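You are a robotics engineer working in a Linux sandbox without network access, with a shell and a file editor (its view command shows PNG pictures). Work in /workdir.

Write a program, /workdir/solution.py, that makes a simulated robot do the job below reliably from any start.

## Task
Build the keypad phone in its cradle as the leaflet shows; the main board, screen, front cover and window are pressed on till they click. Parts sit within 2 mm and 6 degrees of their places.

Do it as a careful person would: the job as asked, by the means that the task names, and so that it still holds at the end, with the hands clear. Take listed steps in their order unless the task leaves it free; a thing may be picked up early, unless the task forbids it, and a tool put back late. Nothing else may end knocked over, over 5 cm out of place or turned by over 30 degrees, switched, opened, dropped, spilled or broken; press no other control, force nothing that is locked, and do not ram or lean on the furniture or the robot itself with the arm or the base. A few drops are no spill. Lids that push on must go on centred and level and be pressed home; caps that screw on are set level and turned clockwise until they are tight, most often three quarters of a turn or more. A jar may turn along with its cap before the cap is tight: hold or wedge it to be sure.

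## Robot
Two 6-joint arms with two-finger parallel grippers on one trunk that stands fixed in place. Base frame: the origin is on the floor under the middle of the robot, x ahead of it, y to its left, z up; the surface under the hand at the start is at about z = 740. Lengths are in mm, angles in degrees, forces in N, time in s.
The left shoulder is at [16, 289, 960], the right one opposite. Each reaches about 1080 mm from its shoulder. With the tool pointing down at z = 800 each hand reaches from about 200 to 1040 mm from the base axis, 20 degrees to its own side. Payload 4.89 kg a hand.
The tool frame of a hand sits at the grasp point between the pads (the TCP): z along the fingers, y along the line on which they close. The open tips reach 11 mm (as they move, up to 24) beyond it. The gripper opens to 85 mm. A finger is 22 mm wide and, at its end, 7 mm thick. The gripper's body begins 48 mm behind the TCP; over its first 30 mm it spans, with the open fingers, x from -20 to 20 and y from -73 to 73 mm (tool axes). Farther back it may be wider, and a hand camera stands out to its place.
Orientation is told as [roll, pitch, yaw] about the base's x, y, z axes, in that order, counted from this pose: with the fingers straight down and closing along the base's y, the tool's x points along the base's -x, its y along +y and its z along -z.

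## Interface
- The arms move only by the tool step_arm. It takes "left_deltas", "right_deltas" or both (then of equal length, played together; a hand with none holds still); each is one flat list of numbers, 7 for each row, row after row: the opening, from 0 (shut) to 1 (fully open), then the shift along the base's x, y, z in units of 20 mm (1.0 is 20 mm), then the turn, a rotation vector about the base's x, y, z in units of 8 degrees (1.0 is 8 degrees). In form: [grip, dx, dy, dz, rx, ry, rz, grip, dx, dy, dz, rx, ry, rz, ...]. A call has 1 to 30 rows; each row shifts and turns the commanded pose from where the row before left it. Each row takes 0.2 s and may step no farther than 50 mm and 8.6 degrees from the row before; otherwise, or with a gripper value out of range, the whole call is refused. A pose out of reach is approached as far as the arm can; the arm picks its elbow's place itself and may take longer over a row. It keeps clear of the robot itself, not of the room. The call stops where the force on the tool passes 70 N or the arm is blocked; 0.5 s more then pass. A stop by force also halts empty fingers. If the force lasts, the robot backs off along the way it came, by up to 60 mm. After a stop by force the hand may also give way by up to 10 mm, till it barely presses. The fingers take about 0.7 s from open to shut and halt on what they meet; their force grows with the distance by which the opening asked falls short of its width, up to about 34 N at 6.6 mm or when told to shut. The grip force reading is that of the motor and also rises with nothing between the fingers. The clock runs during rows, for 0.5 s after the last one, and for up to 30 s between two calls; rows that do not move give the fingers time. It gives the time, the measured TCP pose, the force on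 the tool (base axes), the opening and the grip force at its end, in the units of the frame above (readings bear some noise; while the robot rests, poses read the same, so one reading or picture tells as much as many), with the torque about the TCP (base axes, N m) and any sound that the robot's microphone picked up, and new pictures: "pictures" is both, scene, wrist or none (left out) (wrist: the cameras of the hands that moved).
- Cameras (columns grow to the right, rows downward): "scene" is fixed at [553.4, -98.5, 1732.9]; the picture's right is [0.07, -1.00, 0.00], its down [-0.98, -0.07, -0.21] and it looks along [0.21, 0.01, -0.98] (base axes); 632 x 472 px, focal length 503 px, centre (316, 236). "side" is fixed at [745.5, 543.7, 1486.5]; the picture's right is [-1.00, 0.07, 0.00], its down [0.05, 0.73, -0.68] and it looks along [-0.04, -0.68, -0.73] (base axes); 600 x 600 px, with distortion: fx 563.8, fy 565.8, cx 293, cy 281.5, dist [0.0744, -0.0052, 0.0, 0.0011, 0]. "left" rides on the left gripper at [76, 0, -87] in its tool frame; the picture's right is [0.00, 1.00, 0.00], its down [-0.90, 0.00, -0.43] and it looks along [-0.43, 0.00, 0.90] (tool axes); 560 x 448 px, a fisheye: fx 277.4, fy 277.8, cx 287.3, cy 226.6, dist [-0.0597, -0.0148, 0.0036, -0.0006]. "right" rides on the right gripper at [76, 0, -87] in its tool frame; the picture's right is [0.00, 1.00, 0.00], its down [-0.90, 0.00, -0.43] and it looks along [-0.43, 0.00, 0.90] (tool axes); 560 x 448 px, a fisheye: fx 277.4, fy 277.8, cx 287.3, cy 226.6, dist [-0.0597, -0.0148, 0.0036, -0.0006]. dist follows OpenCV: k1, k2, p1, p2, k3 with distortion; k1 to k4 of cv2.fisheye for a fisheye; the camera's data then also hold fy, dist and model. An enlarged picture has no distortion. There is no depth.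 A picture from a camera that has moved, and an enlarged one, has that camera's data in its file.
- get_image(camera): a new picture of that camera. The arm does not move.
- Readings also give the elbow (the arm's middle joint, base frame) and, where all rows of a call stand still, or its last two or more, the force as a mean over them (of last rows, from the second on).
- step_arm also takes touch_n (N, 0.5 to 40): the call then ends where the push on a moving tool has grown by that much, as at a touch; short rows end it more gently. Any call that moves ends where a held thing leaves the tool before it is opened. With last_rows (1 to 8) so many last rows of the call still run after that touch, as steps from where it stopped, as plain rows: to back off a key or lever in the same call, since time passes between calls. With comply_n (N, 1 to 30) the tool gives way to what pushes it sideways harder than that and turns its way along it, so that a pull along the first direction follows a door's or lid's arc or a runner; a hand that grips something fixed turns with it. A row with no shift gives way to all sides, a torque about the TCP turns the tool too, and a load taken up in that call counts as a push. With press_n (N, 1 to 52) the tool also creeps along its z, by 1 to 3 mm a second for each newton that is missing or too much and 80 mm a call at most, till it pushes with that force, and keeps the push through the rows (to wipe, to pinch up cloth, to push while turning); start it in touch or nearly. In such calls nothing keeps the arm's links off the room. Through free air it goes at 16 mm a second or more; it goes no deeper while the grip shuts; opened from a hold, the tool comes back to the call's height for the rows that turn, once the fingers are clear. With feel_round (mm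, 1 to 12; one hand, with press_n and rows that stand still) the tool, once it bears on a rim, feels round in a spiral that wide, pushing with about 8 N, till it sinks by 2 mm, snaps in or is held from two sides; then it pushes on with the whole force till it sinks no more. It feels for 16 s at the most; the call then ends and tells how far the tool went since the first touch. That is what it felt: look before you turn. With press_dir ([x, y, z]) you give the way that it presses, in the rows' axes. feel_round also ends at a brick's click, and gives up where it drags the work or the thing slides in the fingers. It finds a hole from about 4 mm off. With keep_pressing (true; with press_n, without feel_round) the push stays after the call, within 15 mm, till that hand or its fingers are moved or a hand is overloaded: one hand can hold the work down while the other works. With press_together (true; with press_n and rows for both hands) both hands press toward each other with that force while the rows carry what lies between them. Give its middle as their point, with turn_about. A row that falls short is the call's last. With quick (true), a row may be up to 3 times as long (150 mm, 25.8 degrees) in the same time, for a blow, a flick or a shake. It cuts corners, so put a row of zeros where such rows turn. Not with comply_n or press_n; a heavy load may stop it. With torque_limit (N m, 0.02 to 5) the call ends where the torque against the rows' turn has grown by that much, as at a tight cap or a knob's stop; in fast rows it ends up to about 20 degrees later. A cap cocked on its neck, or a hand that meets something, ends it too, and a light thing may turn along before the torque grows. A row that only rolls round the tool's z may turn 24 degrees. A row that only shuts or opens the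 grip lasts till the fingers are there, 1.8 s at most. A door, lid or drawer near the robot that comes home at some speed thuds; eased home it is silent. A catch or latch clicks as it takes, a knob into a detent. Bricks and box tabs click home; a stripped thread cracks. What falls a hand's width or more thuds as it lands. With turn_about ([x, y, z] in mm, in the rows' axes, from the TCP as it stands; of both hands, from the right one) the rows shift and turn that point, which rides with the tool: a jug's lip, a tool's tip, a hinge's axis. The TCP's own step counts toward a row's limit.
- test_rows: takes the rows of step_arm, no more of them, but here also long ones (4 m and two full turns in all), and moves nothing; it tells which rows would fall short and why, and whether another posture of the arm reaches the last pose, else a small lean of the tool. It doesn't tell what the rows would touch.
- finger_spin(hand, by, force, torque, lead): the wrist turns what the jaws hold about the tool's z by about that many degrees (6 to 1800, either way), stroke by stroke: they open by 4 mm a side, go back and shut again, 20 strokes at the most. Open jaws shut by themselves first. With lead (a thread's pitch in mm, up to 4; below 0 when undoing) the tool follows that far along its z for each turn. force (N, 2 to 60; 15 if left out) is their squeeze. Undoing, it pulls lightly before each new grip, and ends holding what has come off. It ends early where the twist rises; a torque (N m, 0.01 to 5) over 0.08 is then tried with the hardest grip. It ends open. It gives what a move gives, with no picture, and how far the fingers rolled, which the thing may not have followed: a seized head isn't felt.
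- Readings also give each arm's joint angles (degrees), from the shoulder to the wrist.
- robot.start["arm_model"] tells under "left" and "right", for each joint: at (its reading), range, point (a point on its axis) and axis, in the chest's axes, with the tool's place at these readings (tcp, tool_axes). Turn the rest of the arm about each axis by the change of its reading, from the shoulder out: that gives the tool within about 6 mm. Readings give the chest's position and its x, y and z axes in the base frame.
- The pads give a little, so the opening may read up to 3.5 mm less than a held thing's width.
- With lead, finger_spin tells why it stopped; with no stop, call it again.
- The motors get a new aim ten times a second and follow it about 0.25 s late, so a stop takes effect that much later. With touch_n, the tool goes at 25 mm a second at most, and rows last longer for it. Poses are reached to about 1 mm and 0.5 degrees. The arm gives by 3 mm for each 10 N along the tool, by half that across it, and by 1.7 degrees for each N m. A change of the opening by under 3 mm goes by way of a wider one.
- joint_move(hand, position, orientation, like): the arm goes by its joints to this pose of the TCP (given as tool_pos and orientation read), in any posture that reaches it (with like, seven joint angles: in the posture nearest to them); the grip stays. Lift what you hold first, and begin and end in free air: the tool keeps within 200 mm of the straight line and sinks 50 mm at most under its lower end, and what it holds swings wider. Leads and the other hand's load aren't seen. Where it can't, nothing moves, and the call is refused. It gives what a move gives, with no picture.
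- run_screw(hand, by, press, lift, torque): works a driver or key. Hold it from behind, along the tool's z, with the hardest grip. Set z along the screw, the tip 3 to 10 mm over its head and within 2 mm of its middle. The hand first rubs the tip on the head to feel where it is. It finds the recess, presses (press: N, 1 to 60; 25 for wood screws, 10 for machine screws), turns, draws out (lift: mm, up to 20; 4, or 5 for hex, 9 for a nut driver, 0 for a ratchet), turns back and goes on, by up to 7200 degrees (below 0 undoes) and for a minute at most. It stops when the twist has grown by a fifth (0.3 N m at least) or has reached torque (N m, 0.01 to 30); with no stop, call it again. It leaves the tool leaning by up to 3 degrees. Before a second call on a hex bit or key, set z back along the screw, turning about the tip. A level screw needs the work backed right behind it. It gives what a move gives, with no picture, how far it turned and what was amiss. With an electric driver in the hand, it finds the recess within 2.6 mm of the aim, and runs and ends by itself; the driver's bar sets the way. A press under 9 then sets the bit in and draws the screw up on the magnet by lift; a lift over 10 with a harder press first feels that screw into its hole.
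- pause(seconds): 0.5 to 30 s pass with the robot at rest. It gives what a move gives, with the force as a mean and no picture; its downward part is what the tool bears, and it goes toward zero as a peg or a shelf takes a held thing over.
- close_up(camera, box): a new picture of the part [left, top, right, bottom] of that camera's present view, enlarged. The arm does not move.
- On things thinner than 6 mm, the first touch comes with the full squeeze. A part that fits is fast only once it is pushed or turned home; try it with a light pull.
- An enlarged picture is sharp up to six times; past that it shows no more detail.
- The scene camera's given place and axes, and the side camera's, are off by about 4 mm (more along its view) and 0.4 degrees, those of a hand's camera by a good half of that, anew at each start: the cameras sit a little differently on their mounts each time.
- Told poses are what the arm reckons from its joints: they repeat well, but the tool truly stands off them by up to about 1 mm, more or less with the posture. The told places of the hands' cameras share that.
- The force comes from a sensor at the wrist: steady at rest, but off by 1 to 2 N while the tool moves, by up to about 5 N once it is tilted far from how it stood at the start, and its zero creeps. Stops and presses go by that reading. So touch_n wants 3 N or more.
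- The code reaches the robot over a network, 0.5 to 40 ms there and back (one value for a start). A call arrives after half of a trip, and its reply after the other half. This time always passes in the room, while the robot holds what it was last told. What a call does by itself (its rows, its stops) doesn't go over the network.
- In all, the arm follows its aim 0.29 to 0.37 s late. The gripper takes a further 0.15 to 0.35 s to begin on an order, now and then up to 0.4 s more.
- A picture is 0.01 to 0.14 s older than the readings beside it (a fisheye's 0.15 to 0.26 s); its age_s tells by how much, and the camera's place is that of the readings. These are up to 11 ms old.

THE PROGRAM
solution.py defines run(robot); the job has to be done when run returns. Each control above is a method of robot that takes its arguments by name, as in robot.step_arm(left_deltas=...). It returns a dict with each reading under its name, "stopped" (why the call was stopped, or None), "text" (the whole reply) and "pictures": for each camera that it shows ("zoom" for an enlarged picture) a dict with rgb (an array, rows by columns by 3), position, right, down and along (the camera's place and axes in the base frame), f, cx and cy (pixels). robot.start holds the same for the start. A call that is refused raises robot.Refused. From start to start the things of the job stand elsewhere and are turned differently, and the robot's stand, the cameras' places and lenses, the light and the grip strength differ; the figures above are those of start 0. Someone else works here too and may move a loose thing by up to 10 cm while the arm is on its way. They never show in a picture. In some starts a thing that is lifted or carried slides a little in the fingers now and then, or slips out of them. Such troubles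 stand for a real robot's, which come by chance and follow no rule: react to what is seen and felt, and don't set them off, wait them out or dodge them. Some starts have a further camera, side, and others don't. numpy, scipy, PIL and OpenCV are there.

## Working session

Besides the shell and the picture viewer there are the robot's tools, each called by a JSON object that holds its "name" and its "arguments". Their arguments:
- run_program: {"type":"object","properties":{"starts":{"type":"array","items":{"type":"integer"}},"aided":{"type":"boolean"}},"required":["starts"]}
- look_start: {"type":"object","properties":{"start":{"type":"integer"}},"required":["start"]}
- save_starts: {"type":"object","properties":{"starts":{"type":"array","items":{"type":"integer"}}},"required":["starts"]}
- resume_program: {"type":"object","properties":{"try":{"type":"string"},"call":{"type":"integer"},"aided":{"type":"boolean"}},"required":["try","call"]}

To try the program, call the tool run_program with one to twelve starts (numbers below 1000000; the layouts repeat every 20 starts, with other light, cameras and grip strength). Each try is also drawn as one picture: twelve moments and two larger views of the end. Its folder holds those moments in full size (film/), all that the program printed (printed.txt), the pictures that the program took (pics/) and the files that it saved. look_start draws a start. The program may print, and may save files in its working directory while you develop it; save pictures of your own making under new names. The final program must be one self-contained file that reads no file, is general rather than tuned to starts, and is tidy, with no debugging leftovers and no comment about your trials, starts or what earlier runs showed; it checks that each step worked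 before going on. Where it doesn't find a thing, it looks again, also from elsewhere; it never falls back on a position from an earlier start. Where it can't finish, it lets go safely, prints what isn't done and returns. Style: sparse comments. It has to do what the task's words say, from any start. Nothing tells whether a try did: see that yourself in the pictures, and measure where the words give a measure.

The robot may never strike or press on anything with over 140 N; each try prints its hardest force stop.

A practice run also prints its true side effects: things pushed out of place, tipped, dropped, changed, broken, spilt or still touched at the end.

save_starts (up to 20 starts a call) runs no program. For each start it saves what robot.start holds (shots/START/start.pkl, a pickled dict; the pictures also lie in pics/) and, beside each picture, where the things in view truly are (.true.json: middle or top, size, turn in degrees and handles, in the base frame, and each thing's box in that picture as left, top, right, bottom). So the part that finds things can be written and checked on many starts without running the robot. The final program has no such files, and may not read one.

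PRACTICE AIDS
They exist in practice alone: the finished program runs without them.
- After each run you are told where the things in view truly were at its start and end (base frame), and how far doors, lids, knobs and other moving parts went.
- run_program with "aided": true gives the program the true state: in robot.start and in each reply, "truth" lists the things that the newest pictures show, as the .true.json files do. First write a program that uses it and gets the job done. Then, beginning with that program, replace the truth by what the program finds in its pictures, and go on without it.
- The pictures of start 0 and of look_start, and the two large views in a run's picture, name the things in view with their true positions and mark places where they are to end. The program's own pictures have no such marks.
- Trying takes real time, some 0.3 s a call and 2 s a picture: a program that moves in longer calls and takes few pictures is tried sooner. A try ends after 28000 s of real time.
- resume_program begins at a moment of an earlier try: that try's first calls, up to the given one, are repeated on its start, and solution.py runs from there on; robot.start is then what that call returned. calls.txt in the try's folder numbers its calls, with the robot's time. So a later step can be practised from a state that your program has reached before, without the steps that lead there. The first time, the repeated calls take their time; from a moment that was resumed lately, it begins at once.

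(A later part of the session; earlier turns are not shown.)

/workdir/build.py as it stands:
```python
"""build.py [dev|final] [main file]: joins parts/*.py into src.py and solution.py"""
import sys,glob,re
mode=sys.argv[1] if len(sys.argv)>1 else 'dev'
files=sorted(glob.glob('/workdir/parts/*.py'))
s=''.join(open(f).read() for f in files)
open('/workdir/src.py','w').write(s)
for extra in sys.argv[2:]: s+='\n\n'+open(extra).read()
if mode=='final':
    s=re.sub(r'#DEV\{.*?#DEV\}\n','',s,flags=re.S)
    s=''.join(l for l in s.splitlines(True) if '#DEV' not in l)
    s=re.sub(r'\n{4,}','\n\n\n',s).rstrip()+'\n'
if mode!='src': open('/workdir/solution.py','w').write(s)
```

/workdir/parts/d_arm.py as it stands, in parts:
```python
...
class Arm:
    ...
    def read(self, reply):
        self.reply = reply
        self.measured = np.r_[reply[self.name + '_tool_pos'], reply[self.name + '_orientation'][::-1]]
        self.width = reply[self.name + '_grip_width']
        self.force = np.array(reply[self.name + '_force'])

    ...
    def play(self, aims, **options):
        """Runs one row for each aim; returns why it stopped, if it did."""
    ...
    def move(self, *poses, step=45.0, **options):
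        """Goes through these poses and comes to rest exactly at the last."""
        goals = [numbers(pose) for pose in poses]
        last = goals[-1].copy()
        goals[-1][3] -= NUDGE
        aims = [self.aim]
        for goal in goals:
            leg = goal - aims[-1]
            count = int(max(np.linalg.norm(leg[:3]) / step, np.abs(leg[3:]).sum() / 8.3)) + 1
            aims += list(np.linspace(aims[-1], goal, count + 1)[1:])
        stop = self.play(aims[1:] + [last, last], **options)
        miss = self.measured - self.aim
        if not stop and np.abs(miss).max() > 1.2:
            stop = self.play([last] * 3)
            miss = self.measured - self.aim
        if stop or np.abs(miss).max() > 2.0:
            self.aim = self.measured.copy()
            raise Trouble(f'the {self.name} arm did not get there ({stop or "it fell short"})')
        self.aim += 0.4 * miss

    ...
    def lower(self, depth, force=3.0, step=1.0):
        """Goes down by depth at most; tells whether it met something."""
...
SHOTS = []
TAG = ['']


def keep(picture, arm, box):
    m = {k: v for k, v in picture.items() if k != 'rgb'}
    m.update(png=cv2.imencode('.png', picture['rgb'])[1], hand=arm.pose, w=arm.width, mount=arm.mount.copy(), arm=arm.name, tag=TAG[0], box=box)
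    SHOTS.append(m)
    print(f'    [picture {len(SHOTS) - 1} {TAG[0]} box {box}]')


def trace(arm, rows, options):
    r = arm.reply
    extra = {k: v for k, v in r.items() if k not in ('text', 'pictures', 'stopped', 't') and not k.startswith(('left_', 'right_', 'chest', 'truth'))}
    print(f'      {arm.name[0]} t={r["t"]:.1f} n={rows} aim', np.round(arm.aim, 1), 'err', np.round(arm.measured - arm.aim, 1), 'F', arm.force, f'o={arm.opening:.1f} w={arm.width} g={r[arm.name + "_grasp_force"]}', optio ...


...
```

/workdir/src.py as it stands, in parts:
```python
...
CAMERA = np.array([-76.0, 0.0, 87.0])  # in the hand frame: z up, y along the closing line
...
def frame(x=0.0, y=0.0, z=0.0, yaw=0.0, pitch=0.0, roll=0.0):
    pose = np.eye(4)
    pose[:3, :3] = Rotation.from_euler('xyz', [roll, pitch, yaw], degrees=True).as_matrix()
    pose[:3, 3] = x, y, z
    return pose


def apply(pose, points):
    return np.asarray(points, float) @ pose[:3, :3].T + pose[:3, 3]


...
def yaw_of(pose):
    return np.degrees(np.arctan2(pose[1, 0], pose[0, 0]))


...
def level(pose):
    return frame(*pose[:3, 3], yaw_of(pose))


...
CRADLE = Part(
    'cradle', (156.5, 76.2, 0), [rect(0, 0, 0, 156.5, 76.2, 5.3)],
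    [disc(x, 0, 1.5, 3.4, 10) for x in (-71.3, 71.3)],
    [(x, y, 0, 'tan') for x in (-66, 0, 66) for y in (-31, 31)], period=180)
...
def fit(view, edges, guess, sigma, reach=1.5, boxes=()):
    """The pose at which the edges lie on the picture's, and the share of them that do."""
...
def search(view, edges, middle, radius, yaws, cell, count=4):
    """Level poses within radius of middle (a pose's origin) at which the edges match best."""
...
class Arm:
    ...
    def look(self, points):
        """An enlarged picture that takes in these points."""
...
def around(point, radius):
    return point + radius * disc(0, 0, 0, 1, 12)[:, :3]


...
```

```bash
cd /workdir; python3 - <<'E'
s=open('parts/d_arm.py').read()
s=s.replace("""    print(f'    [picture {len(SHOTS) - 1} {TAG[0]} box {box}]')""","""    log(f'    [picture {len(SHOTS) - 1} {TAG[0]} box {box}]')""")
s=s.replace("""    print(f'      {arm.name[0]} t=""","""    log(f'      {arm.name[0]} t=""")
s=s.replace("('left_', 'right_', 'chest', 'truth')","('left', 'right', 'chest', 'truth')")
s=s.replace("""def keep(picture""","""def log(*a):
    with open('log.txt', 'a') as f:
        print(*a, file=f)


def keep(picture""")
s=s.replace("self.aim += 0.4 * miss","self.aim += BLEND[0] * miss")
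s=s.replace("TAG = ['']","TAG = ['']\nBLEND = [1.0]")
open('parts/d_arm.py','w').write(s)
E
cat > x_move.py <<'E'
def run(robot):
    L=Arm(robot,'left'); BLEND[0]=0; rng=np.random.default_rng(0)
    for k in range(5):
        p=np.array([rng.uniform(500,700),rng.uniform(0,350),830.]); yaw=rng.uniform(-90,90)
        log('long'); L.move(frame(*p,yaw))
        L.play([L.aim]*3)
        log('short')
        for d in ([0,0,-10],[.3,0,-10],[0,0,-20],[0,.3,-20],[0,.3,-22],[30,0,-22]):
            L.move(frame(*(p+d),yaw))
        log('lower'); L.lower(6); L.lower(6)
E
python3 build.py dev x_move.py; python3 -c "import solution"
```

```text
(no output)
```

{"name": "run_program", "arguments": {"starts": [9]}}

```text
start 9: the program crashed; ended at 79 s after 49 calls; force stops 0; side effects: none; picture: runs/009_start9/film.png
truly, at the start (base frame, mm): back shell middle [650.0, 3.0, 745.0], turned -102.0 degrees; slim battery middle [744.0, 271.0, 754.0], turned -73.0 degrees; round loudspeaker middle [676.0, 290.0, 754.0], turned -73.0 degrees; vibration motor middle [687.0, 254.0, 754.0], turned -73.0 degrees; square camera middle [698.0, 216.0, 754.0], turned -73.0 degrees; torch lamp middle [628.0, 276.0, 754.0], turned -73.0 degrees; earpiece middle [639.0, 239.0, 753.0], turned -73.0 degrees; microphone middle [651.0, 201.0, 753.0], turned -73.0 degrees; number keypad middle [730.0, -168.0, 754.0], turned -92.0 degrees; call keypad middle [803.0, -248.0, 754.0], turned -92.0 degrees; main board middle [579.0, 221.0, 752.0], turned -73.0 degrees; small screen middle [805.0, -178.0, 753.0], turned -92.0 degrees; front cover middle [647.0, -202.0, 749.0], turned -92.0 degrees; screen window middle [728.0, -236.0, 752.0], turned -92.0 degrees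; small parts board middle [660.0, 246.0, 745.0], turned -73.0 degrees; charge display middle [705.0, 435.0, 754.0], turned -90.0 degrees
truly, at the end (base frame, mm): back shell middle [650.0, 3.0, 745.0], turned -102.0 degrees; slim battery middle [744.0, 271.0, 754.0], turned -73.0 degrees; round loudspeaker middle [676.0, 290.0, 754.0], turned -73.0 degrees; vibration motor middle [687.0, 254.0, 754.0], turned -73.0 degrees; square camera middle [698.0, 216.0, 754.0], turned -73.0 degrees; torch lamp middle [628.0, 276.0, 754.0], turned -73.0 degrees; earpiece middle [639.0, 239.0, 753.0], turned -73.0 degrees; microphone middle [651.0, 201.0, 753.0], turned -73.0 degrees; number keypad middle [730.0, -168.0, 754.0], turned -92.0 degrees; call keypad middle [803.0, -248.0, 754.0], turned -92.0 degrees; main board middle [579.0, 221.0, 752.0], turned -73.0 degrees; small screen middle [805.0, -178.0, 753.0], turned -92.0 degrees; front cover middle [647.0, -202.0, 749.0], turned -92.0 degrees; screen window middle [728.0, -236.0, 752.0], turned -92.0 degrees; fascia parts board middle [719.0, -204.0, 745.0], turned -92.0 degrees; small parts board middle [660.0, 246.0, 745.0], turned -73.0 degrees
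Traceback (most recent call last):
  File "solution.py", line 531, in run
    log('long'); L.move(frame(*p,yaw))
                 ~~~~~~^^^^^^^^^^^^^^^
  File "solution.py", line 453, in move
    raise Trouble(f'the {self.name} arm did not get there ({stop or "it fell short"})')
<run_path>.Trouble: the left arm did not get there (it fell short)
```

```bash
cd /workdir; cut -c1-150 runs/009_start9/log.txt | sed 's/aim \[[^]]*\]//'
```

```text
long
      l t=3.3 n=13  err [ 0.5 -0.2  0.1  0.   0.2  0. ] F [-0.1  0.2  0.2] o=85.0 w=85.2 g=0.1   
      l t=4.5 n=3  err [ 0.5 -0.3  0.1  0.   0.2  0. ] F [-0.3  0.3  0.1] o=85.0 w=85.2 g=0.0   
short
      l t=5.6 n=3  err [ 0.6 -0.1  0.1  0.   0.2  0. ] F [-0.4 -0.1 -0.2] o=85.0 w=85.2 g=0.0   
      l t=6.8 n=3  err [ 0.3 -0.1  0.2  0.1  0.2  0. ] F [-0.5  0.  -0.1] o=85.0 w=85.2 g=0.1   
      l t=8.0 n=3  err [ 0.2 -0.5  0.6  0.1  0.2  0. ] F [ 0.1 -0.4  0.2] o=85.0 w=85.2 g=0.1   
      l t=9.2 n=3  err [ 0.2 -0.9  0.7  0.1  0.2  0. ] F [0.1 0.  0. ] o=85.0 w=85.2 g=0.0   
      l t=10.4 n=3  err [ 0.7 -0.8 -0.2  0.1  0.2  0. ] F [-0.6  0.  -0.4] o=85.0 w=85.2 g=0.0   
      l t=11.6 n=3  err [ 1.  -0.   0.5  0.1  0.3 -0.1] F [-0.3  0.1 -0.4] o=85.0 w=85.2 g=0.0   
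lower
      l t=13.8 n=8  err [ 0.8 -0.2  0.5  0.1  0.3 -0.1] F [0.  0.  0.1] o=85.0 w=85.2 g=0.2 {'touch_n': 3.0} 
      l t=16.0 n=8  err [ 0.8 -0.1  0.2  0.1  0.3 -0.1] F [-0.1 -0.3  0.1] o=85.0 w=85.2 g=0.0 {'touch_n': 3.
long
      l t=20.8 n=21  err [ 1.  -0.5  0.3 -0.1  0.1  0. ] F [-0.2 -0.4 -0.1] o=85.0 w=85.2 g=0.0   
      l t=22.0 n=3  err [ 1.  -0.5  0.3 -0.1  0.1  0. ] F [-0.3 -0.2 -0.2] o=85.0 w=85.2 g=0.0   
short
      l t=23.2 n=3  err [ 0.4  0.1  0.  -0.1  0.1  0. ] F [ 0.  -0.4 -0.1] o=85.0 w=85.2 g=0.0   
      l t=24.4 n=3  err [ 0.8 -0.5  0.   0.   0.1  0. ] F [-0.2 -0.2 -0.2] o=85.0 w=85.2 g=0.1   
      l t=25.6 n=3  err [ 0.6 -0.1  0.   0.1  0.1  0.1] F [-0.2 -0.3 -0.1] o=85.0 w=85.2 g=0.2   
      l t=26.8 n=3  err [ 0.6 -0.4  0.1  0.1  0.1  0.1] F [-0.3  0.1  0. ] o=85.0 w=85.2 g=0.1   
      l t=27.9 n=3  err [ 0.6 -0.3 -0.2  0.1  0.1  0.1] F [ 0.  -0.1  0.1] o=85.0 w=85.2 g=0.0   
      l t=29.1 n=3  err [ 0.5 -0.5 -0.1  0.1  0.1  0. ] F [-0.1 -0.1 -0.3] o=85.0 w=85.2 g=0.0   
lower
      l t=31.3 n=8  err [ 0.8 -0.3 -0.7  0.2  0.1  0. ] F [-0.3 -0.4  0. ] o=85.0 w=85.2 g=0.0 {'touch_n': 3.
      l t=33.5 n=8  err [ 1.1 -0.4 -0.7  0.2  0.1  0. ] F [ 0.   0.  -0.1] o=85.0 w=85.2 g=0.0 {'touch_n': 3.
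long
      l t=36.3 n=11  err [ 0.7 -0.2 -1.   0.   0.1  0.2] F [-0.3  0.1 -0.3] o=85.0 w=85.2 g=0.0   
      l t=37.5 n=3  err [ 0.7 -0.2 -0.9  0.1  0.1  0.2] F [-0.2  0.  -0.4] o=85.0 w=85.2 g=0.1   
short
      l t=38.7 n=3  err [ 0.9 -0.3 -0.8  0.1  0.1  0.2] F [-0.1  0.  -0.2] o=85.0 w=85.2 g=0.1   
      l t=39.9 n=3  err [ 0.5 -0.3 -0.6  0.1  0.1  0.2] F [ 0.   0.  -0.2] o=85.0 w=85.2 g=0.0   
      l t=41.1 n=3  err [ 1.  -0.4 -0.1  0.1  0.2  0.2] F [-0.4  0.  -0.7] o=85.0 w=85.2 g=0.1   
      l t=42.3 n=3  err [ 0.9 -0.7  0.   0.1  0.2  0.2] F [ 0.  -0.1  0.1] o=85.0 w=85.2 g=0.1   
      l t=43.5 n=3  err [ 0.9 -0.7  0.1  0.1  0.2  0.2] F [-0.3  0.   0.2] o=85.0 w=85.2 g=0.1   
      l t=44.7 n=3  err [ 0.8 -0.8 -0.6  0.1 -0.1 -0.1] F [ 0.   0.2 -0.4] o=85.0 w=85.2 g=0.1   
lower
      l t=46.9 n=8  err [ 0.6 -0.9 -0.8  0.1 -0.1 -0.1] F [-0.5  0.1  0.4] o=85.0 w=85.2 g=0.0 {'touch_n': 3.
      l t=49.1 n=8  err [ 0.7 -0.9 -1.4  0.1 -0.1 -0.1] F [-0.1 -0.2  0.3] o=85.0 w=85.2 g=0.1 {'touch_n': 3.
long
      l t=52.5 n=14  err [ 1.5 -0.8 -1.5  0.   0.   0.1] F [-0.2  0.2 -0.4] o=85.0 w=85.2 g=0.0   
      l t=53.7 n=3  err [ 1.5 -0.9 -1.5  0.1  0.   0.1] F [-0.4  0.1 -0.2] o=85.0 w=85.2 g=0.1   
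      l t=54.9 n=3  err [ 1.5 -0.9 -1.5  0.1  0.   0.1] F [-0.4  0.4 -0.5] o=85.0 w=85.2 g=0.1   
short
      l t=56.0 n=3  err [ 1.5 -1.  -1.7  0.1  0.   0.1] F [ 0.2 -0.1  0.1] o=85.0 w=85.2 g=0.0   
      l t=57.2 n=3  err [ 1.5 -1.  -1.6  0.1  0.   0.1] F [ 0.2 -0.2  0.1] o=85.0 w=85.2 g=0.0   
      l t=58.4 n=3  err [ 1.2 -1.  -1.6  0.1  0.   0.1] F [ 0.1 -0.4  0.2] o=85.0 w=85.2 g=0.1   
      l t=59.6 n=3  err [ 1.2 -1.  -1.6  0.1  0.   0.1] F [ 0.2 -0.5  0.1] o=85.0 w=85.2 g=0.2   
      l t=60.8 n=3  err [ 1.1 -0.9 -1.2  0.2  0.   0. ] F [ 0.  -0.1 -0.4] o=85.0 w=85.2 g=0.1   
      l t=62.0 n=3  err [ 1.1 -0.9 -1.1  0.2  0.   0. ] F [ 0.2 -0.1 -0.6] o=85.0 w=85.2 g=0.0   
      l t=63.2 n=3  err [ 1.1 -1.2 -1.1  0.2  0.   0. ] F [-0.1  0.   0.2] o=85.0 w=85.2 g=0.2   
      l t=64.4 n=3  err [ 1.1 -1.2 -1.1  0.2  0.   0. ] F [-0.2 -0.3  0.1] o=85.0 w=85.2 g=0.0   
      l t=65.6 n=3  err [ 1.2 -1.3 -1.3  0.2  0.   0. ] F [0.1 0.1 0. ] o=85.0 w=85.2 g=0.1   
      l t=66.8 n=3  err [ 1.2 -1.3 -1.2  0.2  0.   0. ] F [0.2 0.  0.1] o=85.0 w=85.2 g=0.0   
      l t=68.0 n=3  err [ 1.4 -0.9 -1.5  0.2  0.  -0.2] F [-0.1 -0.2 -0.5] o=85.0 w=85.2 g=0.1   
      l t=69.2 n=3  err [ 1.2 -0.9 -1.6  0.2  0.  -0.2] F [ 0.  -0.2 -0.3] o=85.0 w=85.2 g=0.1   
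lower
      l t=71.4 n=8  err [ 1.2 -0.8 -2.1  0.2  0.  -0.2] F [0.2 0.  0. ] o=85.0 w=85.2 g=0.1 {'touch_n': 3.0} 
      l t=73.5 n=8  err [ 1.4 -0.9 -1.5  0.2  0.  -0.2] F [ 0.2  0.4 -0.3] o=85.0 w=85.2 g=0.0 {'touch_n': 3.
long
      l t=77.8 n=18  err [ 1.5 -1.1 -2.6 -0.   0.1 -0.1] F [-0.2 -0.1 -0.1] o=85.0 w=85.2 g=0.2   
      l t=79.0 n=3  err [ 1.5 -1.  -2.5 -0.   0.1 -0.1] F [-0.5 -0.1 -0.4] o=85.0 w=85.2 g=0.1   
```

```bash
cd /workdir; cat > x_move.py <<'E'
def run(robot):
    L=Arm(robot,'left'); L.move(frame(700,100,830,60))
    def test(name,rows,n=24,**k):
        P=[L.measured.copy()]
        for i in range(n):
            s=(-1)**i
            L.read(robot.step_arm(left_deltas=[float(v) for r in rows+[(0,0)] for v in (1,0,0,s*r[0]/20,0,0,s*r[1]/8)],**k))
            m=L.measured.copy(); m[2]-=sum(r[0] for r in rows)*(i%2==0); m[3]-=sum(r[1] for r in rows)*(i%2==0); P.append(m)
        P=np.array(P); D=np.diff(P,axis=0); D2=P[2:]-P[:-2]; D6=P[6:]-P[:-6]
        print(name,'sd1',D.std(0),'sd2',D2.std(0)[:3],'sd6',np.sqrt((D6**2).mean(0))[:3])
    test('rest',[(0,0)])
    test('3mm',[(3,0)]); test('3mm+nudge',[(3,0),(0,.7)]); test('nudge',[(0,.7)]); test('6x1',[(1,0)]*6); test('20',[(20,0)]); test('4x5',[(5,0)]*4)
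    test('6x1 touch',[(1,0)]*6,touch_n=3); test('1mm',[(.95,0)]); test('20x.3',[(.3,0)]*20,n=16)
E
python3 build.py dev x_move.py; python3 -c "import solution"
```

```text
(no output)
```

{"name": "run_program", "arguments": {"starts": [9]}}

```text
start 9: the program ran to its end; ended at 361 s after 233 calls; force stops 0; side effects: none; picture: runs/010_start9/film.png
truly, at the start (base frame, mm): back shell middle [650.0, 3.0, 745.0], turned -102.0 degrees; slim battery middle [744.0, 271.0, 754.0], turned -73.0 degrees; round loudspeaker middle [676.0, 290.0, 754.0], turned -73.0 degrees; vibration motor middle [687.0, 254.0, 754.0], turned -73.0 degrees; square camera middle [698.0, 216.0, 754.0], turned -73.0 degrees; torch lamp middle [628.0, 276.0, 754.0], turned -73.0 degrees; earpiece middle [639.0, 239.0, 753.0], turned -73.0 degrees; microphone middle [651.0, 201.0, 753.0], turned -73.0 degrees; number keypad middle [730.0, -168.0, 754.0], turned -92.0 degrees; call keypad middle [803.0, -248.0, 754.0], turned -92.0 degrees; main board middle [579.0, 221.0, 752.0], turned -73.0 degrees; small screen middle [805.0, -178.0, 753.0], turned -92.0 degrees; front cover middle [647.0, -202.0, 749.0], turned -92.0 degrees; screen window middle [728.0, -236.0, 752.0], turned -92.0 degrees; small parts board middle [660.0, 246.0, 745.0], turned -73.0 degrees; charge display middle [705.0, 435.0, 754.0], turned -90.0 degrees
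truly, at the end (base frame, mm): back shell middle [650.0, 3.0, 745.0], turned -102.0 degrees; slim battery middle [744.0, 271.0, 754.0], turned -73.0 degrees; round loudspeaker middle [676.0, 290.0, 754.0], turned -73.0 degrees; vibration motor middle [687.0, 254.0, 754.0], turned -73.0 degrees; square camera middle [698.0, 216.0, 754.0], turned -73.0 degrees; torch lamp middle [628.0, 276.0, 754.0], turned -73.0 degrees; earpiece middle [639.0, 239.0, 753.0], turned -73.0 degrees; microphone middle [651.0, 201.0, 753.0], turned -73.0 degrees; number keypad middle [730.0, -168.0, 754.0], turned -92.0 degrees; call keypad middle [803.0, -248.0, 754.0], turned -92.0 degrees; main board middle [579.0, 221.0, 752.0], turned -73.0 degrees; small screen middle [805.0, -178.0, 753.0], turned -92.0 degrees; front cover middle [647.0, -202.0, 749.0], turned -92.0 degrees; screen window middle [728.0, -236.0, 752.0], turned -92.0 degrees; small parts board middle [660.0, 246.0, 745.0], turned -73.0 degrees; fascia parts board middle [719.0, -204.0, 745.0], turned -92.0 degrees
rest sd1 [0.02 0.04 0.05 0.   0.   0.  ] sd2 [0.02 0.04 0.04] sd6 [0.02 0.05 0.05]
3mm sd1 [0.16 0.16 0.18 0.   0.   0.03] sd2 [0.18 0.13 0.15] sd6 [0.16 0.14 0.2 ]
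3mm+nudge sd1 [0.23 0.22 0.52 0.2  0.02 0.04] sd2 [0.14 0.18 0.39] sd6 [0.17 0.18 0.46]
nudge sd1 [0.25 0.34 0.03 0.18 0.   0.  ] sd2 [0.21 0.28 0.03] sd6 [0.28 0.52 0.03]
6x1 sd1 [0.23 0.15 0.48 0.   0.   0.  ] sd2 [0.21 0.13 0.48] sd6 [0.2  0.23 0.36]
20 sd1 [0.3  0.17 0.37 0.   0.   0.  ] sd2 [0.19 0.16 0.23] sd6 [0.18 0.16 0.3 ]
4x5 sd1 [0.3  0.09 0.45 0.   0.   0.  ] sd2 [0.12 0.11 0.3 ] sd6 [0.14 0.16 0.3 ]
6x1 touch sd1 [0.24 0.17 0.41 0.   0.   0.  ] sd2 [0.26 0.17 0.29] sd6 [0.33 0.3  0.28]
1mm sd1 [0.15 0.29 0.14 0.   0.   0.  ] sd2 [0.17 0.35 0.16] sd6 [0.26 0.51 0.13]
20x.3 sd1 [0.4  0.2  0.71 0.   0.   0.  ] sd2 [0.37 0.21 0.38] sd6 [0.57 0.23 0.56]
```

```bash
cd /workdir; cat > x_move.py <<'E'
def run(robot):
    L=Arm(robot,'left'); L.opening=85; L.move(frame(693,70,820,90)); c=np.array([693,11,752.]); T=[None]
    def see():
        v=L.look(around(c,85))
        if T[0] is None: T[0]=search(v,CRADLE.outline,c,15,np.arange(-96,-83,2),1.)[0]
        T[0],q=fit(v,CRADLE.edges,level(T[0]),(5,5,5,3,.01,.01),3)
        return np.r_[L.measured[:4]-T[0][:3,3].tolist().__add__([yaw_of(T[0])])+np.r_[c,-90]], SHOTS[-1]['position']-apply(L.pose,CAMERA)
    def test(name,rows,n=8,**k):
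        log(name); P=[]
        for i in range(n):
            s=(-1)**i
            L.read(robot.step_arm(left_deltas=[float(v) for r in rows+[(0,0)] for v in (1,0,0,s*r[0]/20,0,0,s*r[1]/8)],**k)); L.aim=L.measured.copy()
            t,o=see(); log('read',L.measured,'true',t,'read-true',L.measured[:4]-t,'cam-true',L.measured[:3]+o-t[:3],L.reply['chest position'])
    test('nudge',[(0,.7)]); test('1mm',[(.95,0)]); test('3mm+nudge',[(3,0),(0,.7)]); test('6x1',[(1,0)]*6,touch_n=3); test('3',[(3,0)])
E
python3 build.py dev x_move.py; python3 -c "import solution"
```

```text
(no output)
```

{"name": "run_program", "arguments": {"starts": [3]}}

```text
start 3: the program ran to its end; ended at 54 s after 81 calls; force stops 0; side effects: none; picture: runs/011_start3/film.png
truly, at the start (base frame, mm): back shell middle [584.0, 42.0, 745.0], turned -39.0 degrees; slim battery middle [723.0, 245.0, 754.0], turned -97.0 degrees; round loudspeaker middle [669.0, 290.0, 754.0], turned -97.0 degrees; vibration motor middle [664.0, 252.0, 754.0], turned -97.0 degrees; square camera middle [659.0, 212.0, 754.0], turned -97.0 degrees; torch lamp middle [619.0, 296.0, 754.0], turned -97.0 degrees; earpiece middle [614.0, 258.0, 753.0], turned -97.0 degrees; microphone middle [609.0, 218.0, 753.0], turned -97.0 degrees; number keypad middle [668.0, -177.0, 754.0], turned -106.0 degrees; call keypad middle [719.0, -273.0, 754.0], turned -106.0 degrees; main board middle [552.0, 266.0, 752.0], turned -97.0 degrees; small screen middle [738.0, -206.0, 753.0], turned -106.0 degrees; front cover middle [579.0, -189.0, 749.0], turned -106.0 degrees; screen window middle [649.0, -243.0, 752.0], turned -106.0 degrees; fascia parts board middle [649.0, -209.0, 745.0], turned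 -106.0 degrees; charge display middle [655.0, 435.0, 754.0], turned -90.0 degrees
truly, at the end (base frame, mm): back shell middle [584.0, 42.0, 745.0], turned -39.0 degrees; slim battery middle [723.0, 245.0, 754.0], turned -97.0 degrees; round loudspeaker middle [669.0, 290.0, 754.0], turned -97.0 degrees; vibration motor middle [664.0, 252.0, 754.0], turned -97.0 degrees; square camera middle [659.0, 212.0, 754.0], turned -97.0 degrees; torch lamp middle [619.0, 296.0, 754.0], turned -97.0 degrees; earpiece middle [614.0, 258.0, 753.0], turned -97.0 degrees; microphone middle [609.0, 218.0, 753.0], turned -97.0 degrees; number keypad middle [668.0, -177.0, 754.0], turned -106.0 degrees; call keypad middle [719.0, -273.0, 754.0], turned -106.0 degrees; main board middle [552.0, 266.0, 752.0], turned -97.0 degrees; small screen middle [738.0, -206.0, 753.0], turned -106.0 degrees; front cover middle [579.0, -189.0, 749.0], turned -106.0 degrees; screen window middle [649.0, -243.0, 752.0], turned -106.0 degrees; small parts board middle [636.0, 255.0, 745.0], turned -97.0 degrees; fascia parts board middle [649.0, -209.0, 745.0], turned -106.0 degrees
```

```bash
cd /workdir; grep -v picture runs/011_start3/log.txt | cut -c1-200
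```

```text
      l t=3.2 n=13 aim [693.  70. 820.  90.   0.   0.] err [-0.5 -0.5 -0.2 -0.1 -0.2  0.2] F [0.4 0.1 0.2] o=85.0 w=85.3 g=0.2   
nudge
read [692.5  69.4 820.   90.6  -0.2   0.2] true [696.56  72.59 819.06  90.49] read-true [-4.06 -3.19  0.94  0.11] cam-true [-2.96 -3.1   1.3 ] [0.1, -0.1, 960.0]
read [692.5  69.4 820.   90.1  -0.2   0.2] true [696.55  72.53 819.08  89.98] read-true [-4.05 -3.13  0.92  0.12] cam-true [-2.99 -3.13  1.39] [0.1, -0.1, 960.0]
read [692.5  69.4 820.   90.6  -0.2   0.2] true [696.58  72.49 819.05  90.49] read-true [-4.08 -3.09  0.95  0.11] cam-true [-2.79 -3.2   1.32] [0.1, -0.1, 960.0]
read [692.5  69.4 820.   90.1  -0.2   0.2] true [696.58  72.58 819.16  89.99] read-true [-4.08 -3.18  0.84  0.11] cam-true [-2.81 -3.18  1.11] [0.1, -0.1, 960.0]
read [692.5  69.4 820.   90.6  -0.2   0.2] true [696.57  72.49 819.06  90.5 ] read-true [-4.07 -3.09  0.94  0.1 ] cam-true [-3.08 -3.1   1.2 ] [0.1, -0.1, 960.0]
read [692.5  69.3 820.   90.1  -0.2   0.2] true [696.54  72.4  819.06  90.  ] read-true [-4.04 -3.1   0.94  0.1 ] cam-true [-2.98 -3.2   1.3 ] [0.1, -0.1, 960.0]
read [692.5  69.3 820.   90.6  -0.2   0.2] true [696.55  72.45 819.07  90.49] read-true [-4.05 -3.15  0.93  0.11] cam-true [-2.95 -2.95  1.19] [0.1, -0.1, 960.0]
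read [692.4  69.3 820.   90.1  -0.2   0.2] true [696.49  72.44 819.03  90.  ] read-true [-4.09 -3.14  0.97  0.1 ] cam-true [-3.02 -3.04  1.33] [0.1, -0.1, 960.0]
1mm
read [692.5  69.4 821.   90.1  -0.2   0.2] true [696.52  72.43 820.07  90.  ] read-true [-4.02 -3.03  0.93  0.1 ] cam-true [-2.95 -3.03  1.4 ] [0.1, -0.1, 960.0]
read [692.4  69.3 819.9  90.1  -0.2   0.2] true [696.52  72.38 819.04  90.03] read-true [-4.12 -3.08  0.86  0.07] cam-true [-2.95 -2.87  1.32] [0.1, -0.1, 960.0]
read [692.7  70.3 821.   90.1  -0.2   0.2] true [696.6   73.44 820.09  89.99] read-true [-3.9  -3.14  0.91  0.11] cam-true [-3.03 -3.03  1.17] [0.1, -0.1, 960.0]
read [692.6  70.5 820.   90.1  -0.2   0.2] true [696.56  73.34 819.1   90.03] read-true [-3.96 -2.84  0.9   0.07] cam-true [-3.   -3.03  1.36] [0.1, -0.1, 960.0]
read [692.7  70.5 821.1  90.1  -0.2   0.2] true [696.54  73.4  820.13  90.  ] read-true [-3.84 -2.9   0.97  0.1 ] cam-true [-2.87 -3.1   1.23] [0.1, -0.1, 960.0]
read [692.4  70.3 820.1  90.1  -0.2   0.2] true [696.53  73.36 819.17  90.  ] read-true [-4.13 -3.06  0.93  0.1 ] cam-true [-2.97 -3.06  1.1 ] [0.1, -0.1, 960.0]
read [692.4  70.3 821.1  90.1  -0.2   0.2] true [696.54  73.3  820.16  90.  ] read-true [-4.14 -3.    0.94  0.1 ] cam-true [-2.98 -3.    1.  ] [0.1, -0.1, 960.0]
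read [692.7  70.1 820.1  90.1  -0.2   0.2] true [696.53  73.33 819.14  90.  ] read-true [-3.83 -3.23  0.96  0.1 ] cam-true [-2.96 -3.12  1.23] [0.1, -0.1, 960.0]
3mm+nudge
read [692.6  70.2 823.2  90.6  -0.2   0.2] true [696.51  73.33 822.45  90.51] read-true [-3.91 -3.13  0.75  0.09] cam-true [-2.81 -3.04  0.92] [0.1, -0.1, 960.0]
read [692.4  70.  819.7  90.1  -0.2   0.2] true [696.63  73.24 818.81  89.99] read-true [-4.23 -3.24  0.89  0.11] cam-true [-2.97 -2.94  1.15] [0.1, -0.1, 960.0]
read [692.6  70.2 823.2  90.6  -0.2   0.2] true [696.47  73.25 822.31  90.51] read-true [-3.87 -3.05  0.89  0.09] cam-true [-2.88 -2.95  1.26] [0.1, -0.1, 960.0]
read [692.6  70.  820.   90.1  -0.2   0.2] true [696.55  73.21 818.88  90.  ] read-true [-3.95 -3.21  1.12  0.1 ] cam-true [-2.98 -3.1   1.18] [0.1, -0.1, 960.0]
read [692.6  70.1 823.1  90.6  -0.2   0.2] true [696.48  73.24 822.04  90.48] read-true [-3.88 -3.14  1.06  0.12] cam-true [-2.88 -3.04  1.23] [0.1, -0.1, 960.0]
read [692.5  70.  819.8  90.1  -0.2   0.2] true [696.49  73.14 818.86  90.  ] read-true [-3.99 -3.14  0.94  0.1 ] cam-true [-2.92 -3.03  1.31] [0.1, -0.1, 960.0]
read [692.6  69.9 823.1  90.6  -0.2   0.2] true [696.53  73.17 822.19  90.5 ] read-true [-3.93 -3.27  0.91  0.1 ] cam-true [-2.93 -2.98  1.28] [0.1, -0.1, 960.0]
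read [692.4  70.2 819.7  90.1  -0.2   0.2] true [696.45  73.12 818.85  89.99] read-true [-4.05 -2.92  0.85  0.11] cam-true [-2.98 -2.92  1.12] [0.1, -0.1, 960.0]
6x1
read [692.3  69.9 826.5  90.1  -0.2   0.2] true [696.29  73.09 825.55  89.98] read-true [-3.99 -3.19  0.95  0.12] cam-true [-2.93 -2.98  1.21] [0.1, -0.1, 960.0]
read [692.3  69.8 820.6  90.1  -0.2   0.2] true [696.36  72.98 819.53  89.99] read-true [-4.06 -3.18  1.07  0.11] cam-true [-2.9  -3.08  1.14] [0.1, -0.1, 960.0]
read [692.1  70.  826.2  90.1  -0.2   0.2] true [696.28  72.98 825.3   90.01] read-true [-4.18 -2.98  0.9   0.09] cam-true [-2.92 -3.08  1.17] [0.1, -0.1, 960.0]
read [692.2  69.8 820.7  90.1  -0.2   0.2] true [696.23  72.88 819.39  89.99] read-true [-4.03 -3.08  1.31  0.11] cam-true [-3.17 -3.17  1.17] [0.1, -0.1, 960.0]
read [692.   70.1 826.1  90.1  -0.2   0.2] true [696.13  72.95 825.21  90.  ] read-true [-4.13 -2.85  0.89  0.1 ] cam-true [-3.06 -3.25  1.15] [0.1, -0.1, 960.0]
read [692.2  69.6 820.4  90.1  -0.2   0.2] true [696.1   72.82 819.3   90.  ] read-true [-3.9  -3.22  1.1   0.1 ] cam-true [-2.94 -3.12  1.17] [0.1, -0.1, 960.0]
read [692.   69.6 825.6  90.1  -0.2   0.2] true [696.01  72.83 824.8   89.97] read-true [-4.01 -3.23  0.8   0.13] cam-true [-2.85 -2.93  1.17] [0.1, -0.1, 960.0]
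read [692.2  69.5 819.9  90.1  -0.2   0.2] true [696.33  72.69 818.99  89.99] read-true [-4.13 -3.19  0.91  0.11] cam-true [-2.97 -2.99  1.07] [0.1, -0.1, 960.0]
3
read [692.2  69.6 822.8  90.1  -0.2   0.2] true [696.27  72.7  822.04  90.  ] read-true [-4.07 -3.1   0.76  0.1 ] cam-true [-3.   -3.    1.12] [0.1, -0.1, 960.0]
read [692.5  69.6 819.6  90.1  -0.2   0.2] true [696.29  72.64 818.65  90.  ] read-true [-3.79 -3.04  0.95  0.1 ] cam-true [-2.92 -3.14  1.41] [0.1, -0.1, 960.0]
read [692.2  69.5 823.   90.1  -0.2   0.2] true [696.21  72.63 822.04  90.  ] read-true [-4.01 -3.13  0.96  0.1 ] cam-true [-2.95 -3.03  1.13] [0.1, -0.1, 960.0]
read [692.3  69.4 819.9  90.1  -0.2   0.2] true [696.23  72.61 818.94  89.99] read-true [-3.93 -3.21  0.96  0.11] cam-true [-2.87 -2.91  1.32] [0.1, -0.1, 960.0]
read [692.2  69.4 823.4  90.1  -0.2   0.2] true [696.17  72.65 822.3   90.  ] read-true [-3.97 -3.25  1.1   0.1 ] cam-true [-2.9  -3.04  1.27] [0.1, -0.1, 960.0]
read [692.3  69.5 820.   90.1  -0.2   0.2] true [696.13  72.66 819.15  89.97] read-true [-3.83 -3.16  0.85  0.13] cam-true [-2.96 -3.16  1.22] [0.1, -0.1, 960.0]
read [692.1  69.6 823.4  90.1  -0.2   0.2] true [696.1   72.61 822.45  90.01] read-true [-4.   -3.01  0.95  0.09] cam-true [-2.94 -3.    1.42] [0.1, -0.1, 960.0]
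read [692.1  69.7 820.2  90.1  -0.2   0.2] true [696.14  72.6  819.13  89.98] read-true [-4.04 -2.9   1.07  0.12] cam-true [-2.98 -2.99  1.24] [0.1, -0.1, 960.0]
```

```bash
cd /workdir; cat > x_move.py <<'E'
def run(robot):
    L=Arm(robot,'left'); rng=np.random.default_rng(1)
    def go(rows,**k):
        p=L.measured.copy(); L.read(robot.step_arm(left_deltas=[float(v) for r in rows for v in (1,*np.array(r)/20,0,0,0)],**k)); L.aim=L.measured.copy()
        e=L.measured[:3]-p[:3]-np.sum(rows,0); return np.array([e@rad,e@tan,e[2]])
    Z=np.zeros(3)
    for base in ([760,0,800],[600,150,800]):
        L.move(frame(*base,60)); rad=np.r_[np.array(base[:2])-L.shoulder,0]; rad/=np.linalg.norm(rad); tan=np.cross([0,0,1],rad)
        for name,o,pat in (('t1.5',1.5*tan+[0,0,1.5],0),('t3',3*tan+[0,0,3],0),('t3 norest',3*tan+[0,0,3],1),('t3r',3*tan+3*rad,0),('t6',6*tan+[0,0,6],0),('t2 only',2*tan,0)):
            E=[];D=[];U=[]
            for i in range(10):
                d=np.r_[rng.uniform(-1,1,2),0]
                E.append(go([o+d,Z,-o,Z] if pat==0 else [o+d,-o,Z]))
                if i%2:
                    D.append(go([[0,0,-1]]*4+[Z],touch_n=3)); U.append(go([o+[0,0,4],Z,-o,Z]))
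            E=np.array(E);D=np.array(D)
            print(name,'mean',E[1:].mean(0),'sd',E[1:].std(0),'max',abs(E[1:]).max(0),'| down mean',D.mean(0),'sd',D.std(0),'up',np.mean(U,0))
E
python3 build.py dev x_move.py; python3 -c "import solution"
```

```text
(no output)
```

{"name": "run_program", "arguments": {"starts": [9]}}

```text
start 9: the program ran to its end; ended at 349 s after 242 calls; force stops 0; side effects: none; picture: runs/012_start9/film.png
truly, at the start (base frame, mm): back shell middle [650.0, 3.0, 745.0], turned -102.0 degrees; slim battery middle [744.0, 271.0, 754.0], turned -73.0 degrees; round loudspeaker middle [676.0, 290.0, 754.0], turned -73.0 degrees; vibration motor middle [687.0, 254.0, 754.0], turned -73.0 degrees; square camera middle [698.0, 216.0, 754.0], turned -73.0 degrees; torch lamp middle [628.0, 276.0, 754.0], turned -73.0 degrees; earpiece middle [639.0, 239.0, 753.0], turned -73.0 degrees; microphone middle [651.0, 201.0, 753.0], turned -73.0 degrees; number keypad middle [730.0, -168.0, 754.0], turned -92.0 degrees; call keypad middle [803.0, -248.0, 754.0], turned -92.0 degrees; main board middle [579.0, 221.0, 752.0], turned -73.0 degrees; small screen middle [805.0, -178.0, 753.0], turned -92.0 degrees; front cover middle [647.0, -202.0, 749.0], turned -92.0 degrees; screen window middle [728.0, -236.0, 752.0], turned -92.0 degrees; small parts board middle [660.0, 246.0, 745.0], turned -73.0 degrees; charge display middle [705.0, 435.0, 754.0], turned -90.0 degrees
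truly, at the end (base frame, mm): back shell middle [650.0, 3.0, 745.0], turned -102.0 degrees; slim battery middle [744.0, 271.0, 754.0], turned -73.0 degrees; round loudspeaker middle [676.0, 290.0, 754.0], turned -73.0 degrees; vibration motor middle [687.0, 254.0, 754.0], turned -73.0 degrees; square camera middle [698.0, 216.0, 754.0], turned -73.0 degrees; torch lamp middle [628.0, 276.0, 754.0], turned -73.0 degrees; earpiece middle [639.0, 239.0, 753.0], turned -73.0 degrees; microphone middle [651.0, 201.0, 753.0], turned -73.0 degrees; number keypad middle [730.0, -168.0, 754.0], turned -92.0 degrees; call keypad middle [803.0, -248.0, 754.0], turned -92.0 degrees; main board middle [579.0, 221.0, 752.0], turned -73.0 degrees; small screen middle [805.0, -178.0, 753.0], turned -92.0 degrees; front cover middle [647.0, -202.0, 749.0], turned -92.0 degrees; screen window middle [728.0, -236.0, 752.0], turned -92.0 degrees; small parts board middle [660.0, 246.0, 745.0], turned -73.0 degrees; charge display middle [705.0, 435.0, 754.0], turned -90.0 degrees
t1.5 mean [-0.07 -0.19 -0.03] sd [0.52 0.54 0.16] max [0.84 1.1  0.3 ] | down mean [ 0.09 -0.04 -0.12] sd [0.06 0.09 0.16] up [0.   0.19 0.14]
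t3 mean [ 0.01 -0.15 -0.12] sd [0.31 0.46 0.18] max [0.57 0.67 0.5 ] | down mean [ 0.03  0.07 -0.26] sd [0.14 0.14 0.14] up [0.02 0.04 0.52]
t3 norest mean [-0.    0.03  0.07] sd [0.33 0.42 0.35] max [0.54 0.94 0.8 ] | down mean [-0.02  0.08 -0.14] sd [0.18 0.2  0.16] up [ 0.13 -0.18 -0.12]
t3r mean [-0.05 -0.    0.02] sd [0.29 0.46 0.41] max [0.69 0.79 0.9 ] | down mean [-0.03  0.05 -0.06] sd [0.08 0.14 0.26] up [0.21 0.03 0.06]
t6 mean [-0.06 -0.09  0.02] sd [0.3  0.36 0.42] max [0.58 0.81 0.8 ] | down mean [0.11 0.04 0.02] sd [0.05 0.13 0.54] up [-0.02  0.2  -0.04]
t2 only mean [-0.    0.04 -0.1 ] sd [0.42 0.38 0.14] max [0.76 0.7  0.4 ] | down mean [-0.02 -0.04 -0.44] sd [0.1  0.38 0.1 ] up [-0.   -0.    0.64]
t1.5 mean [-0.06  0.06 -0.02] sd [0.33 0.26 0.13] max [0.49 0.44 0.2 ] | down mean [ 0.05 -0.2  -0.2 ] sd [0.08 0.39 0.11] up [-0.01  0.06  0.2 ]
t3 mean [ 0.09 -0.13  0.17] sd [0.31 0.33 0.22] max [0.71 0.65 0.6 ] | down mean [-0.13 -0.15 -0.22] sd [0.16 0.12 0.12] up [0.03 0.53 0.1 ]
t3 norest mean [0.02 0.05 0.07] sd [0.31 0.25 0.19] max [0.54 0.56 0.3 ] | down mean [ 0.01  0.07 -0.32] sd [0.03 0.11 0.16] up [ 0.06 -0.08  0.02]
t3r mean [ 0.03  0.13 -0.02] sd [0.46 0.51 0.24] max [0.88 0.83 0.5 ] | down mean [-0.11 -0.01  0.06] sd [0.15 0.2  0.5 ] up [ 0.26 -0.03 -0.06]
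t6 mean [-0.04 -0.07 -0.  ] sd [0.29 0.31 0.5 ] max [0.48 0.52 0.9 ] | down mean [-0.09  0.09  0.3 ] sd [0.12 0.11 0.57] up [ 0.09 -0.04 -0.32]
t2 only mean [0.   0.05 0.03] sd [0.52 0.46 0.13] max [0.89 0.78 0.3 ] | down mean [-0.   -0.27 -0.24] sd [0.07 0.43 0.27] up [0.04 0.13 0.12]
```

```bash
cd /workdir; cat > x_move.py <<'E'
def run(robot):
    L=Arm(robot,'left')
    def sweep(name,d,n):
        log(name); p0=L.measured.copy(); last=p0.copy(); d=np.array(d,float)
        for i in range(1,n+1):
            L.read(robot.step_arm(left_deltas=[float(v) for v in (1,*d[:3]/20,*d[3:]/8)]))
            if np.abs(L.measured-last).max()>.25: log('  cmd',round(i*np.abs(d).max(),2),'moved',L.measured-p0,'abs',L.measured); last=L.measured.copy()
        L.aim=L.measured.copy()
    for base in ([760,0,800],[400,350,800]):
        L.move(frame(*base,60))
        sweep('x',[.15,0,0,0,0,0],26); sweep('-x',[-.15,0,0,0,0,0],14); sweep('y',[0,.15,0,0,0,0],26); sweep('z',[0,0,.15,0,0,0],26); sweep('rx',[0,0,0,.1,0,0],16); sweep('rz',[0,0,0,0,0,.1],16)
E
python3 build.py dev x_move.py; python3 -c "import solution"
```

```text
(no output)
```

{"name": "run_program", "arguments": {"starts": [9]}}

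```text
start 9: the program ran to its end; ended at 203 s after 250 calls; force stops 0; side effects: none; picture: runs/013_start9/film.png
truly, at the start (base frame, mm): back shell middle [650.0, 3.0, 745.0], turned -102.0 degrees; slim battery middle [744.0, 271.0, 754.0], turned -73.0 degrees; round loudspeaker middle [676.0, 290.0, 754.0], turned -73.0 degrees; vibration motor middle [687.0, 254.0, 754.0], turned -73.0 degrees; square camera middle [698.0, 216.0, 754.0], turned -73.0 degrees; torch lamp middle [628.0, 276.0, 754.0], turned -73.0 degrees; earpiece middle [639.0, 239.0, 753.0], turned -73.0 degrees; microphone middle [651.0, 201.0, 753.0], turned -73.0 degrees; number keypad middle [730.0, -168.0, 754.0], turned -92.0 degrees; call keypad middle [803.0, -248.0, 754.0], turned -92.0 degrees; main board middle [579.0, 221.0, 752.0], turned -73.0 degrees; small screen middle [805.0, -178.0, 753.0], turned -92.0 degrees; front cover middle [647.0, -202.0, 749.0], turned -92.0 degrees; screen window middle [728.0, -236.0, 752.0], turned -92.0 degrees; small parts board middle [660.0, 246.0, 745.0], turned -73.0 degrees; charge display middle [705.0, 435.0, 754.0], turned -90.0 degrees
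truly, at the end (base frame, mm): back shell middle [650.0, 3.0, 745.0], turned -102.0 degrees; slim battery middle [744.0, 271.0, 754.0], turned -73.0 degrees; round loudspeaker middle [676.0, 290.0, 754.0], turned -73.0 degrees; vibration motor middle [687.0, 254.0, 754.0], turned -73.0 degrees; square camera middle [698.0, 216.0, 754.0], turned -73.0 degrees; torch lamp middle [628.0, 276.0, 754.0], turned -73.0 degrees; earpiece middle [639.0, 239.0, 753.0], turned -73.0 degrees; microphone middle [651.0, 201.0, 753.0], turned -73.0 degrees; number keypad middle [730.0, -168.0, 754.0], turned -92.0 degrees; call keypad middle [803.0, -248.0, 754.0], turned -92.0 degrees; main board middle [579.0, 221.0, 752.0], turned -73.0 degrees; small screen middle [805.0, -178.0, 753.0], turned -92.0 degrees; front cover middle [647.0, -202.0, 749.0], turned -92.0 degrees; screen window middle [728.0, -236.0, 752.0], turned -92.0 degrees; button cap middle [638.0, 465.0, 756.0], turned -90.0 degrees; small parts board middle [660.0, 246.0, 745.0], turned -73.0 degrees
```

```bash
cd /workdir; grep -v picture runs/013_start9/log.txt | cut -c1-130
```

```text
      l t=2.9 n=11 aim [760.   0. 800.  60.   0.   0.] err [-0.3 -0.8 -0.3  0.1 -0.1  0.2] F [-0.1 -0.3 -0.2] o=85.0 w=85.2 g=0.1 
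x
  cmd 0.15 moved [ 0.   0.3  0.2  0.   0.  -0.1] abs [759.7  -0.5 799.9  60.1  -0.1   0.1]
  cmd 1.2 moved [1.4 1.  0.1 0.  0.  0. ] abs [761.1   0.2 799.8  60.1  -0.1   0.2]
  cmd 2.85 moved [ 2.2  0.3 -0.1  0.   0.   0. ] abs [761.9  -0.5 799.6  60.1  -0.1   0.2]
-x
  cmd 1.5 moved [-0.8  0.6  0.2  0.   0.  -0.1] abs [761.1   0.1 799.8  60.1  -0.1   0.1]
y
  cmd 1.5 moved [0.4 0.6 0.1 0.  0.  0. ] abs [761.4   0.7 799.8  60.1  -0.1   0.2]
  cmd 2.1 moved [-0.5  1.2  0.3  0.   0.  -0.1] abs [760.5   1.3 800.   60.1  -0.1   0.1]
  cmd 3.15 moved [0.3 2.4 0.3 0.  0.  0. ] abs [761.3   2.5 800.   60.1  -0.1   0.2]
z
  cmd 0.9 moved [-0.4 -0.1  1.   0.   0.   0. ] abs [760.9   2.4 801.   60.1  -0.1   0.2]
  cmd 2.4 moved [-0.5 -0.2  2.   0.   0.   0. ] abs [760.8   2.3 802.   60.1  -0.1   0.2]
  cmd 3.9 moved [-0.5 -0.2  2.5  0.   0.   0. ] abs [760.8   2.3 802.5  60.1  -0.1   0.2]
rx
  cmd 0.1 moved [0.3 0.  0.2 0.  0.  0. ] abs [761.1   2.3 802.7  60.1  -0.1   0.2]
  cmd 0.6 moved [ 0.3  0.   0.2  0.  -0.5  0. ] abs [761.1   2.3 802.7  60.1  -0.6   0.2]
  cmd 1.1 moved [ 0.3 -0.4  0.4  0.  -1.   0.5] abs [761.1   1.9 802.9  60.1  -1.1   0.7]
rz
  cmd 0.5 moved [0.1 0.  0.1 0.5 0.  0. ] abs [761.1   2.1 802.8  60.6  -1.1   0.7]
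  cmd 1.0 moved [0.1 0.  0.1 1.  0.  0. ] abs [761.1   2.1 802.8  61.1  -1.1   0.7]
  cmd 1.5 moved [0.1 0.  0.1 1.5 0.  0. ] abs [761.1   2.1 802.8  61.6  -1.1   0.7]
      l t=104.6 n=14 aim [400. 350. 800.  60.   0.   0.] err [-0.9  0.2  0.1 -0.1  0.   0. ] F [-0.2 -0.1 -0.8] o=85.0 w=85.2 g=0.
x
  cmd 0.6 moved [1.7 0.5 0.  0.  0.  0.1] abs [400.8 350.7 800.1  59.9   0.    0.1]
  cmd 2.25 moved [ 2.4  0.1 -0.1  0.   0.   0.1] abs [401.5 350.3 800.   59.9   0.    0.1]
  cmd 3.9 moved [ 3.9  0.6 -0.3  0.   0.   0.1] abs [403.  350.8 799.8  59.9   0.    0.1]
-x
  cmd 0.45 moved [-1.5 -0.6  0.3  0.   0.   0. ] abs [401.5 350.2 800.1  59.9   0.    0.1]
  cmd 2.1 moved [-2.4  0.   0.   0.   0.  -0.1] abs [400.6 350.8 799.8  59.9   0.    0. ]
y
  cmd 1.35 moved [0.5 0.9 0.  0.  0.  0.1] abs [401.1 351.7 799.8  59.9   0.    0.1]
  cmd 3.0 moved [0.  2.1 0.1 0.  0.  0. ] abs [400.6 352.9 799.9  59.9   0.    0. ]
z
  cmd 0.75 moved [0.1 0.3 0.9 0.  0.  0. ] abs [400.7 353.2 800.9  59.9   0.    0.1]
  cmd 2.25 moved [0.  0.1 2.  0.  0.  0. ] abs [400.6 353.  802.   59.9   0.    0.1]
  cmd 3.75 moved [0.1 0.2 2.9 0.  0.  0. ] abs [400.7 353.1 802.9  59.9   0.    0.1]
rx
  cmd 0.2 moved [ 0.  -0.1  0.   0.  -0.5  0. ] abs [400.7 353.  802.9  59.9  -0.5   0.1]
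  cmd 0.7 moved [ 0.  -0.3  0.   0.  -1.   0.5] abs [400.7 352.8 802.9  59.9  -1.    0.6]
  cmd 1.3 moved [-0.1 -0.4  0.   0.  -1.5  0.5] abs [400.6 352.7 802.9  59.9  -1.5   0.6]
rz
  cmd 0.2 moved [0.4 0.7 0.  0.5 0.  0. ] abs [401.1 353.4 802.9  60.4  -1.5   0.6]
  cmd 0.7 moved [0.4 0.6 0.  1.  0.  0. ] abs [401.1 353.3 802.9  60.9  -1.5   0.6]
  cmd 1.2 moved [0.5 0.6 0.  1.5 0.  0. ] abs [401.2 353.3 802.9  61.4  -1.5   0.6]
```

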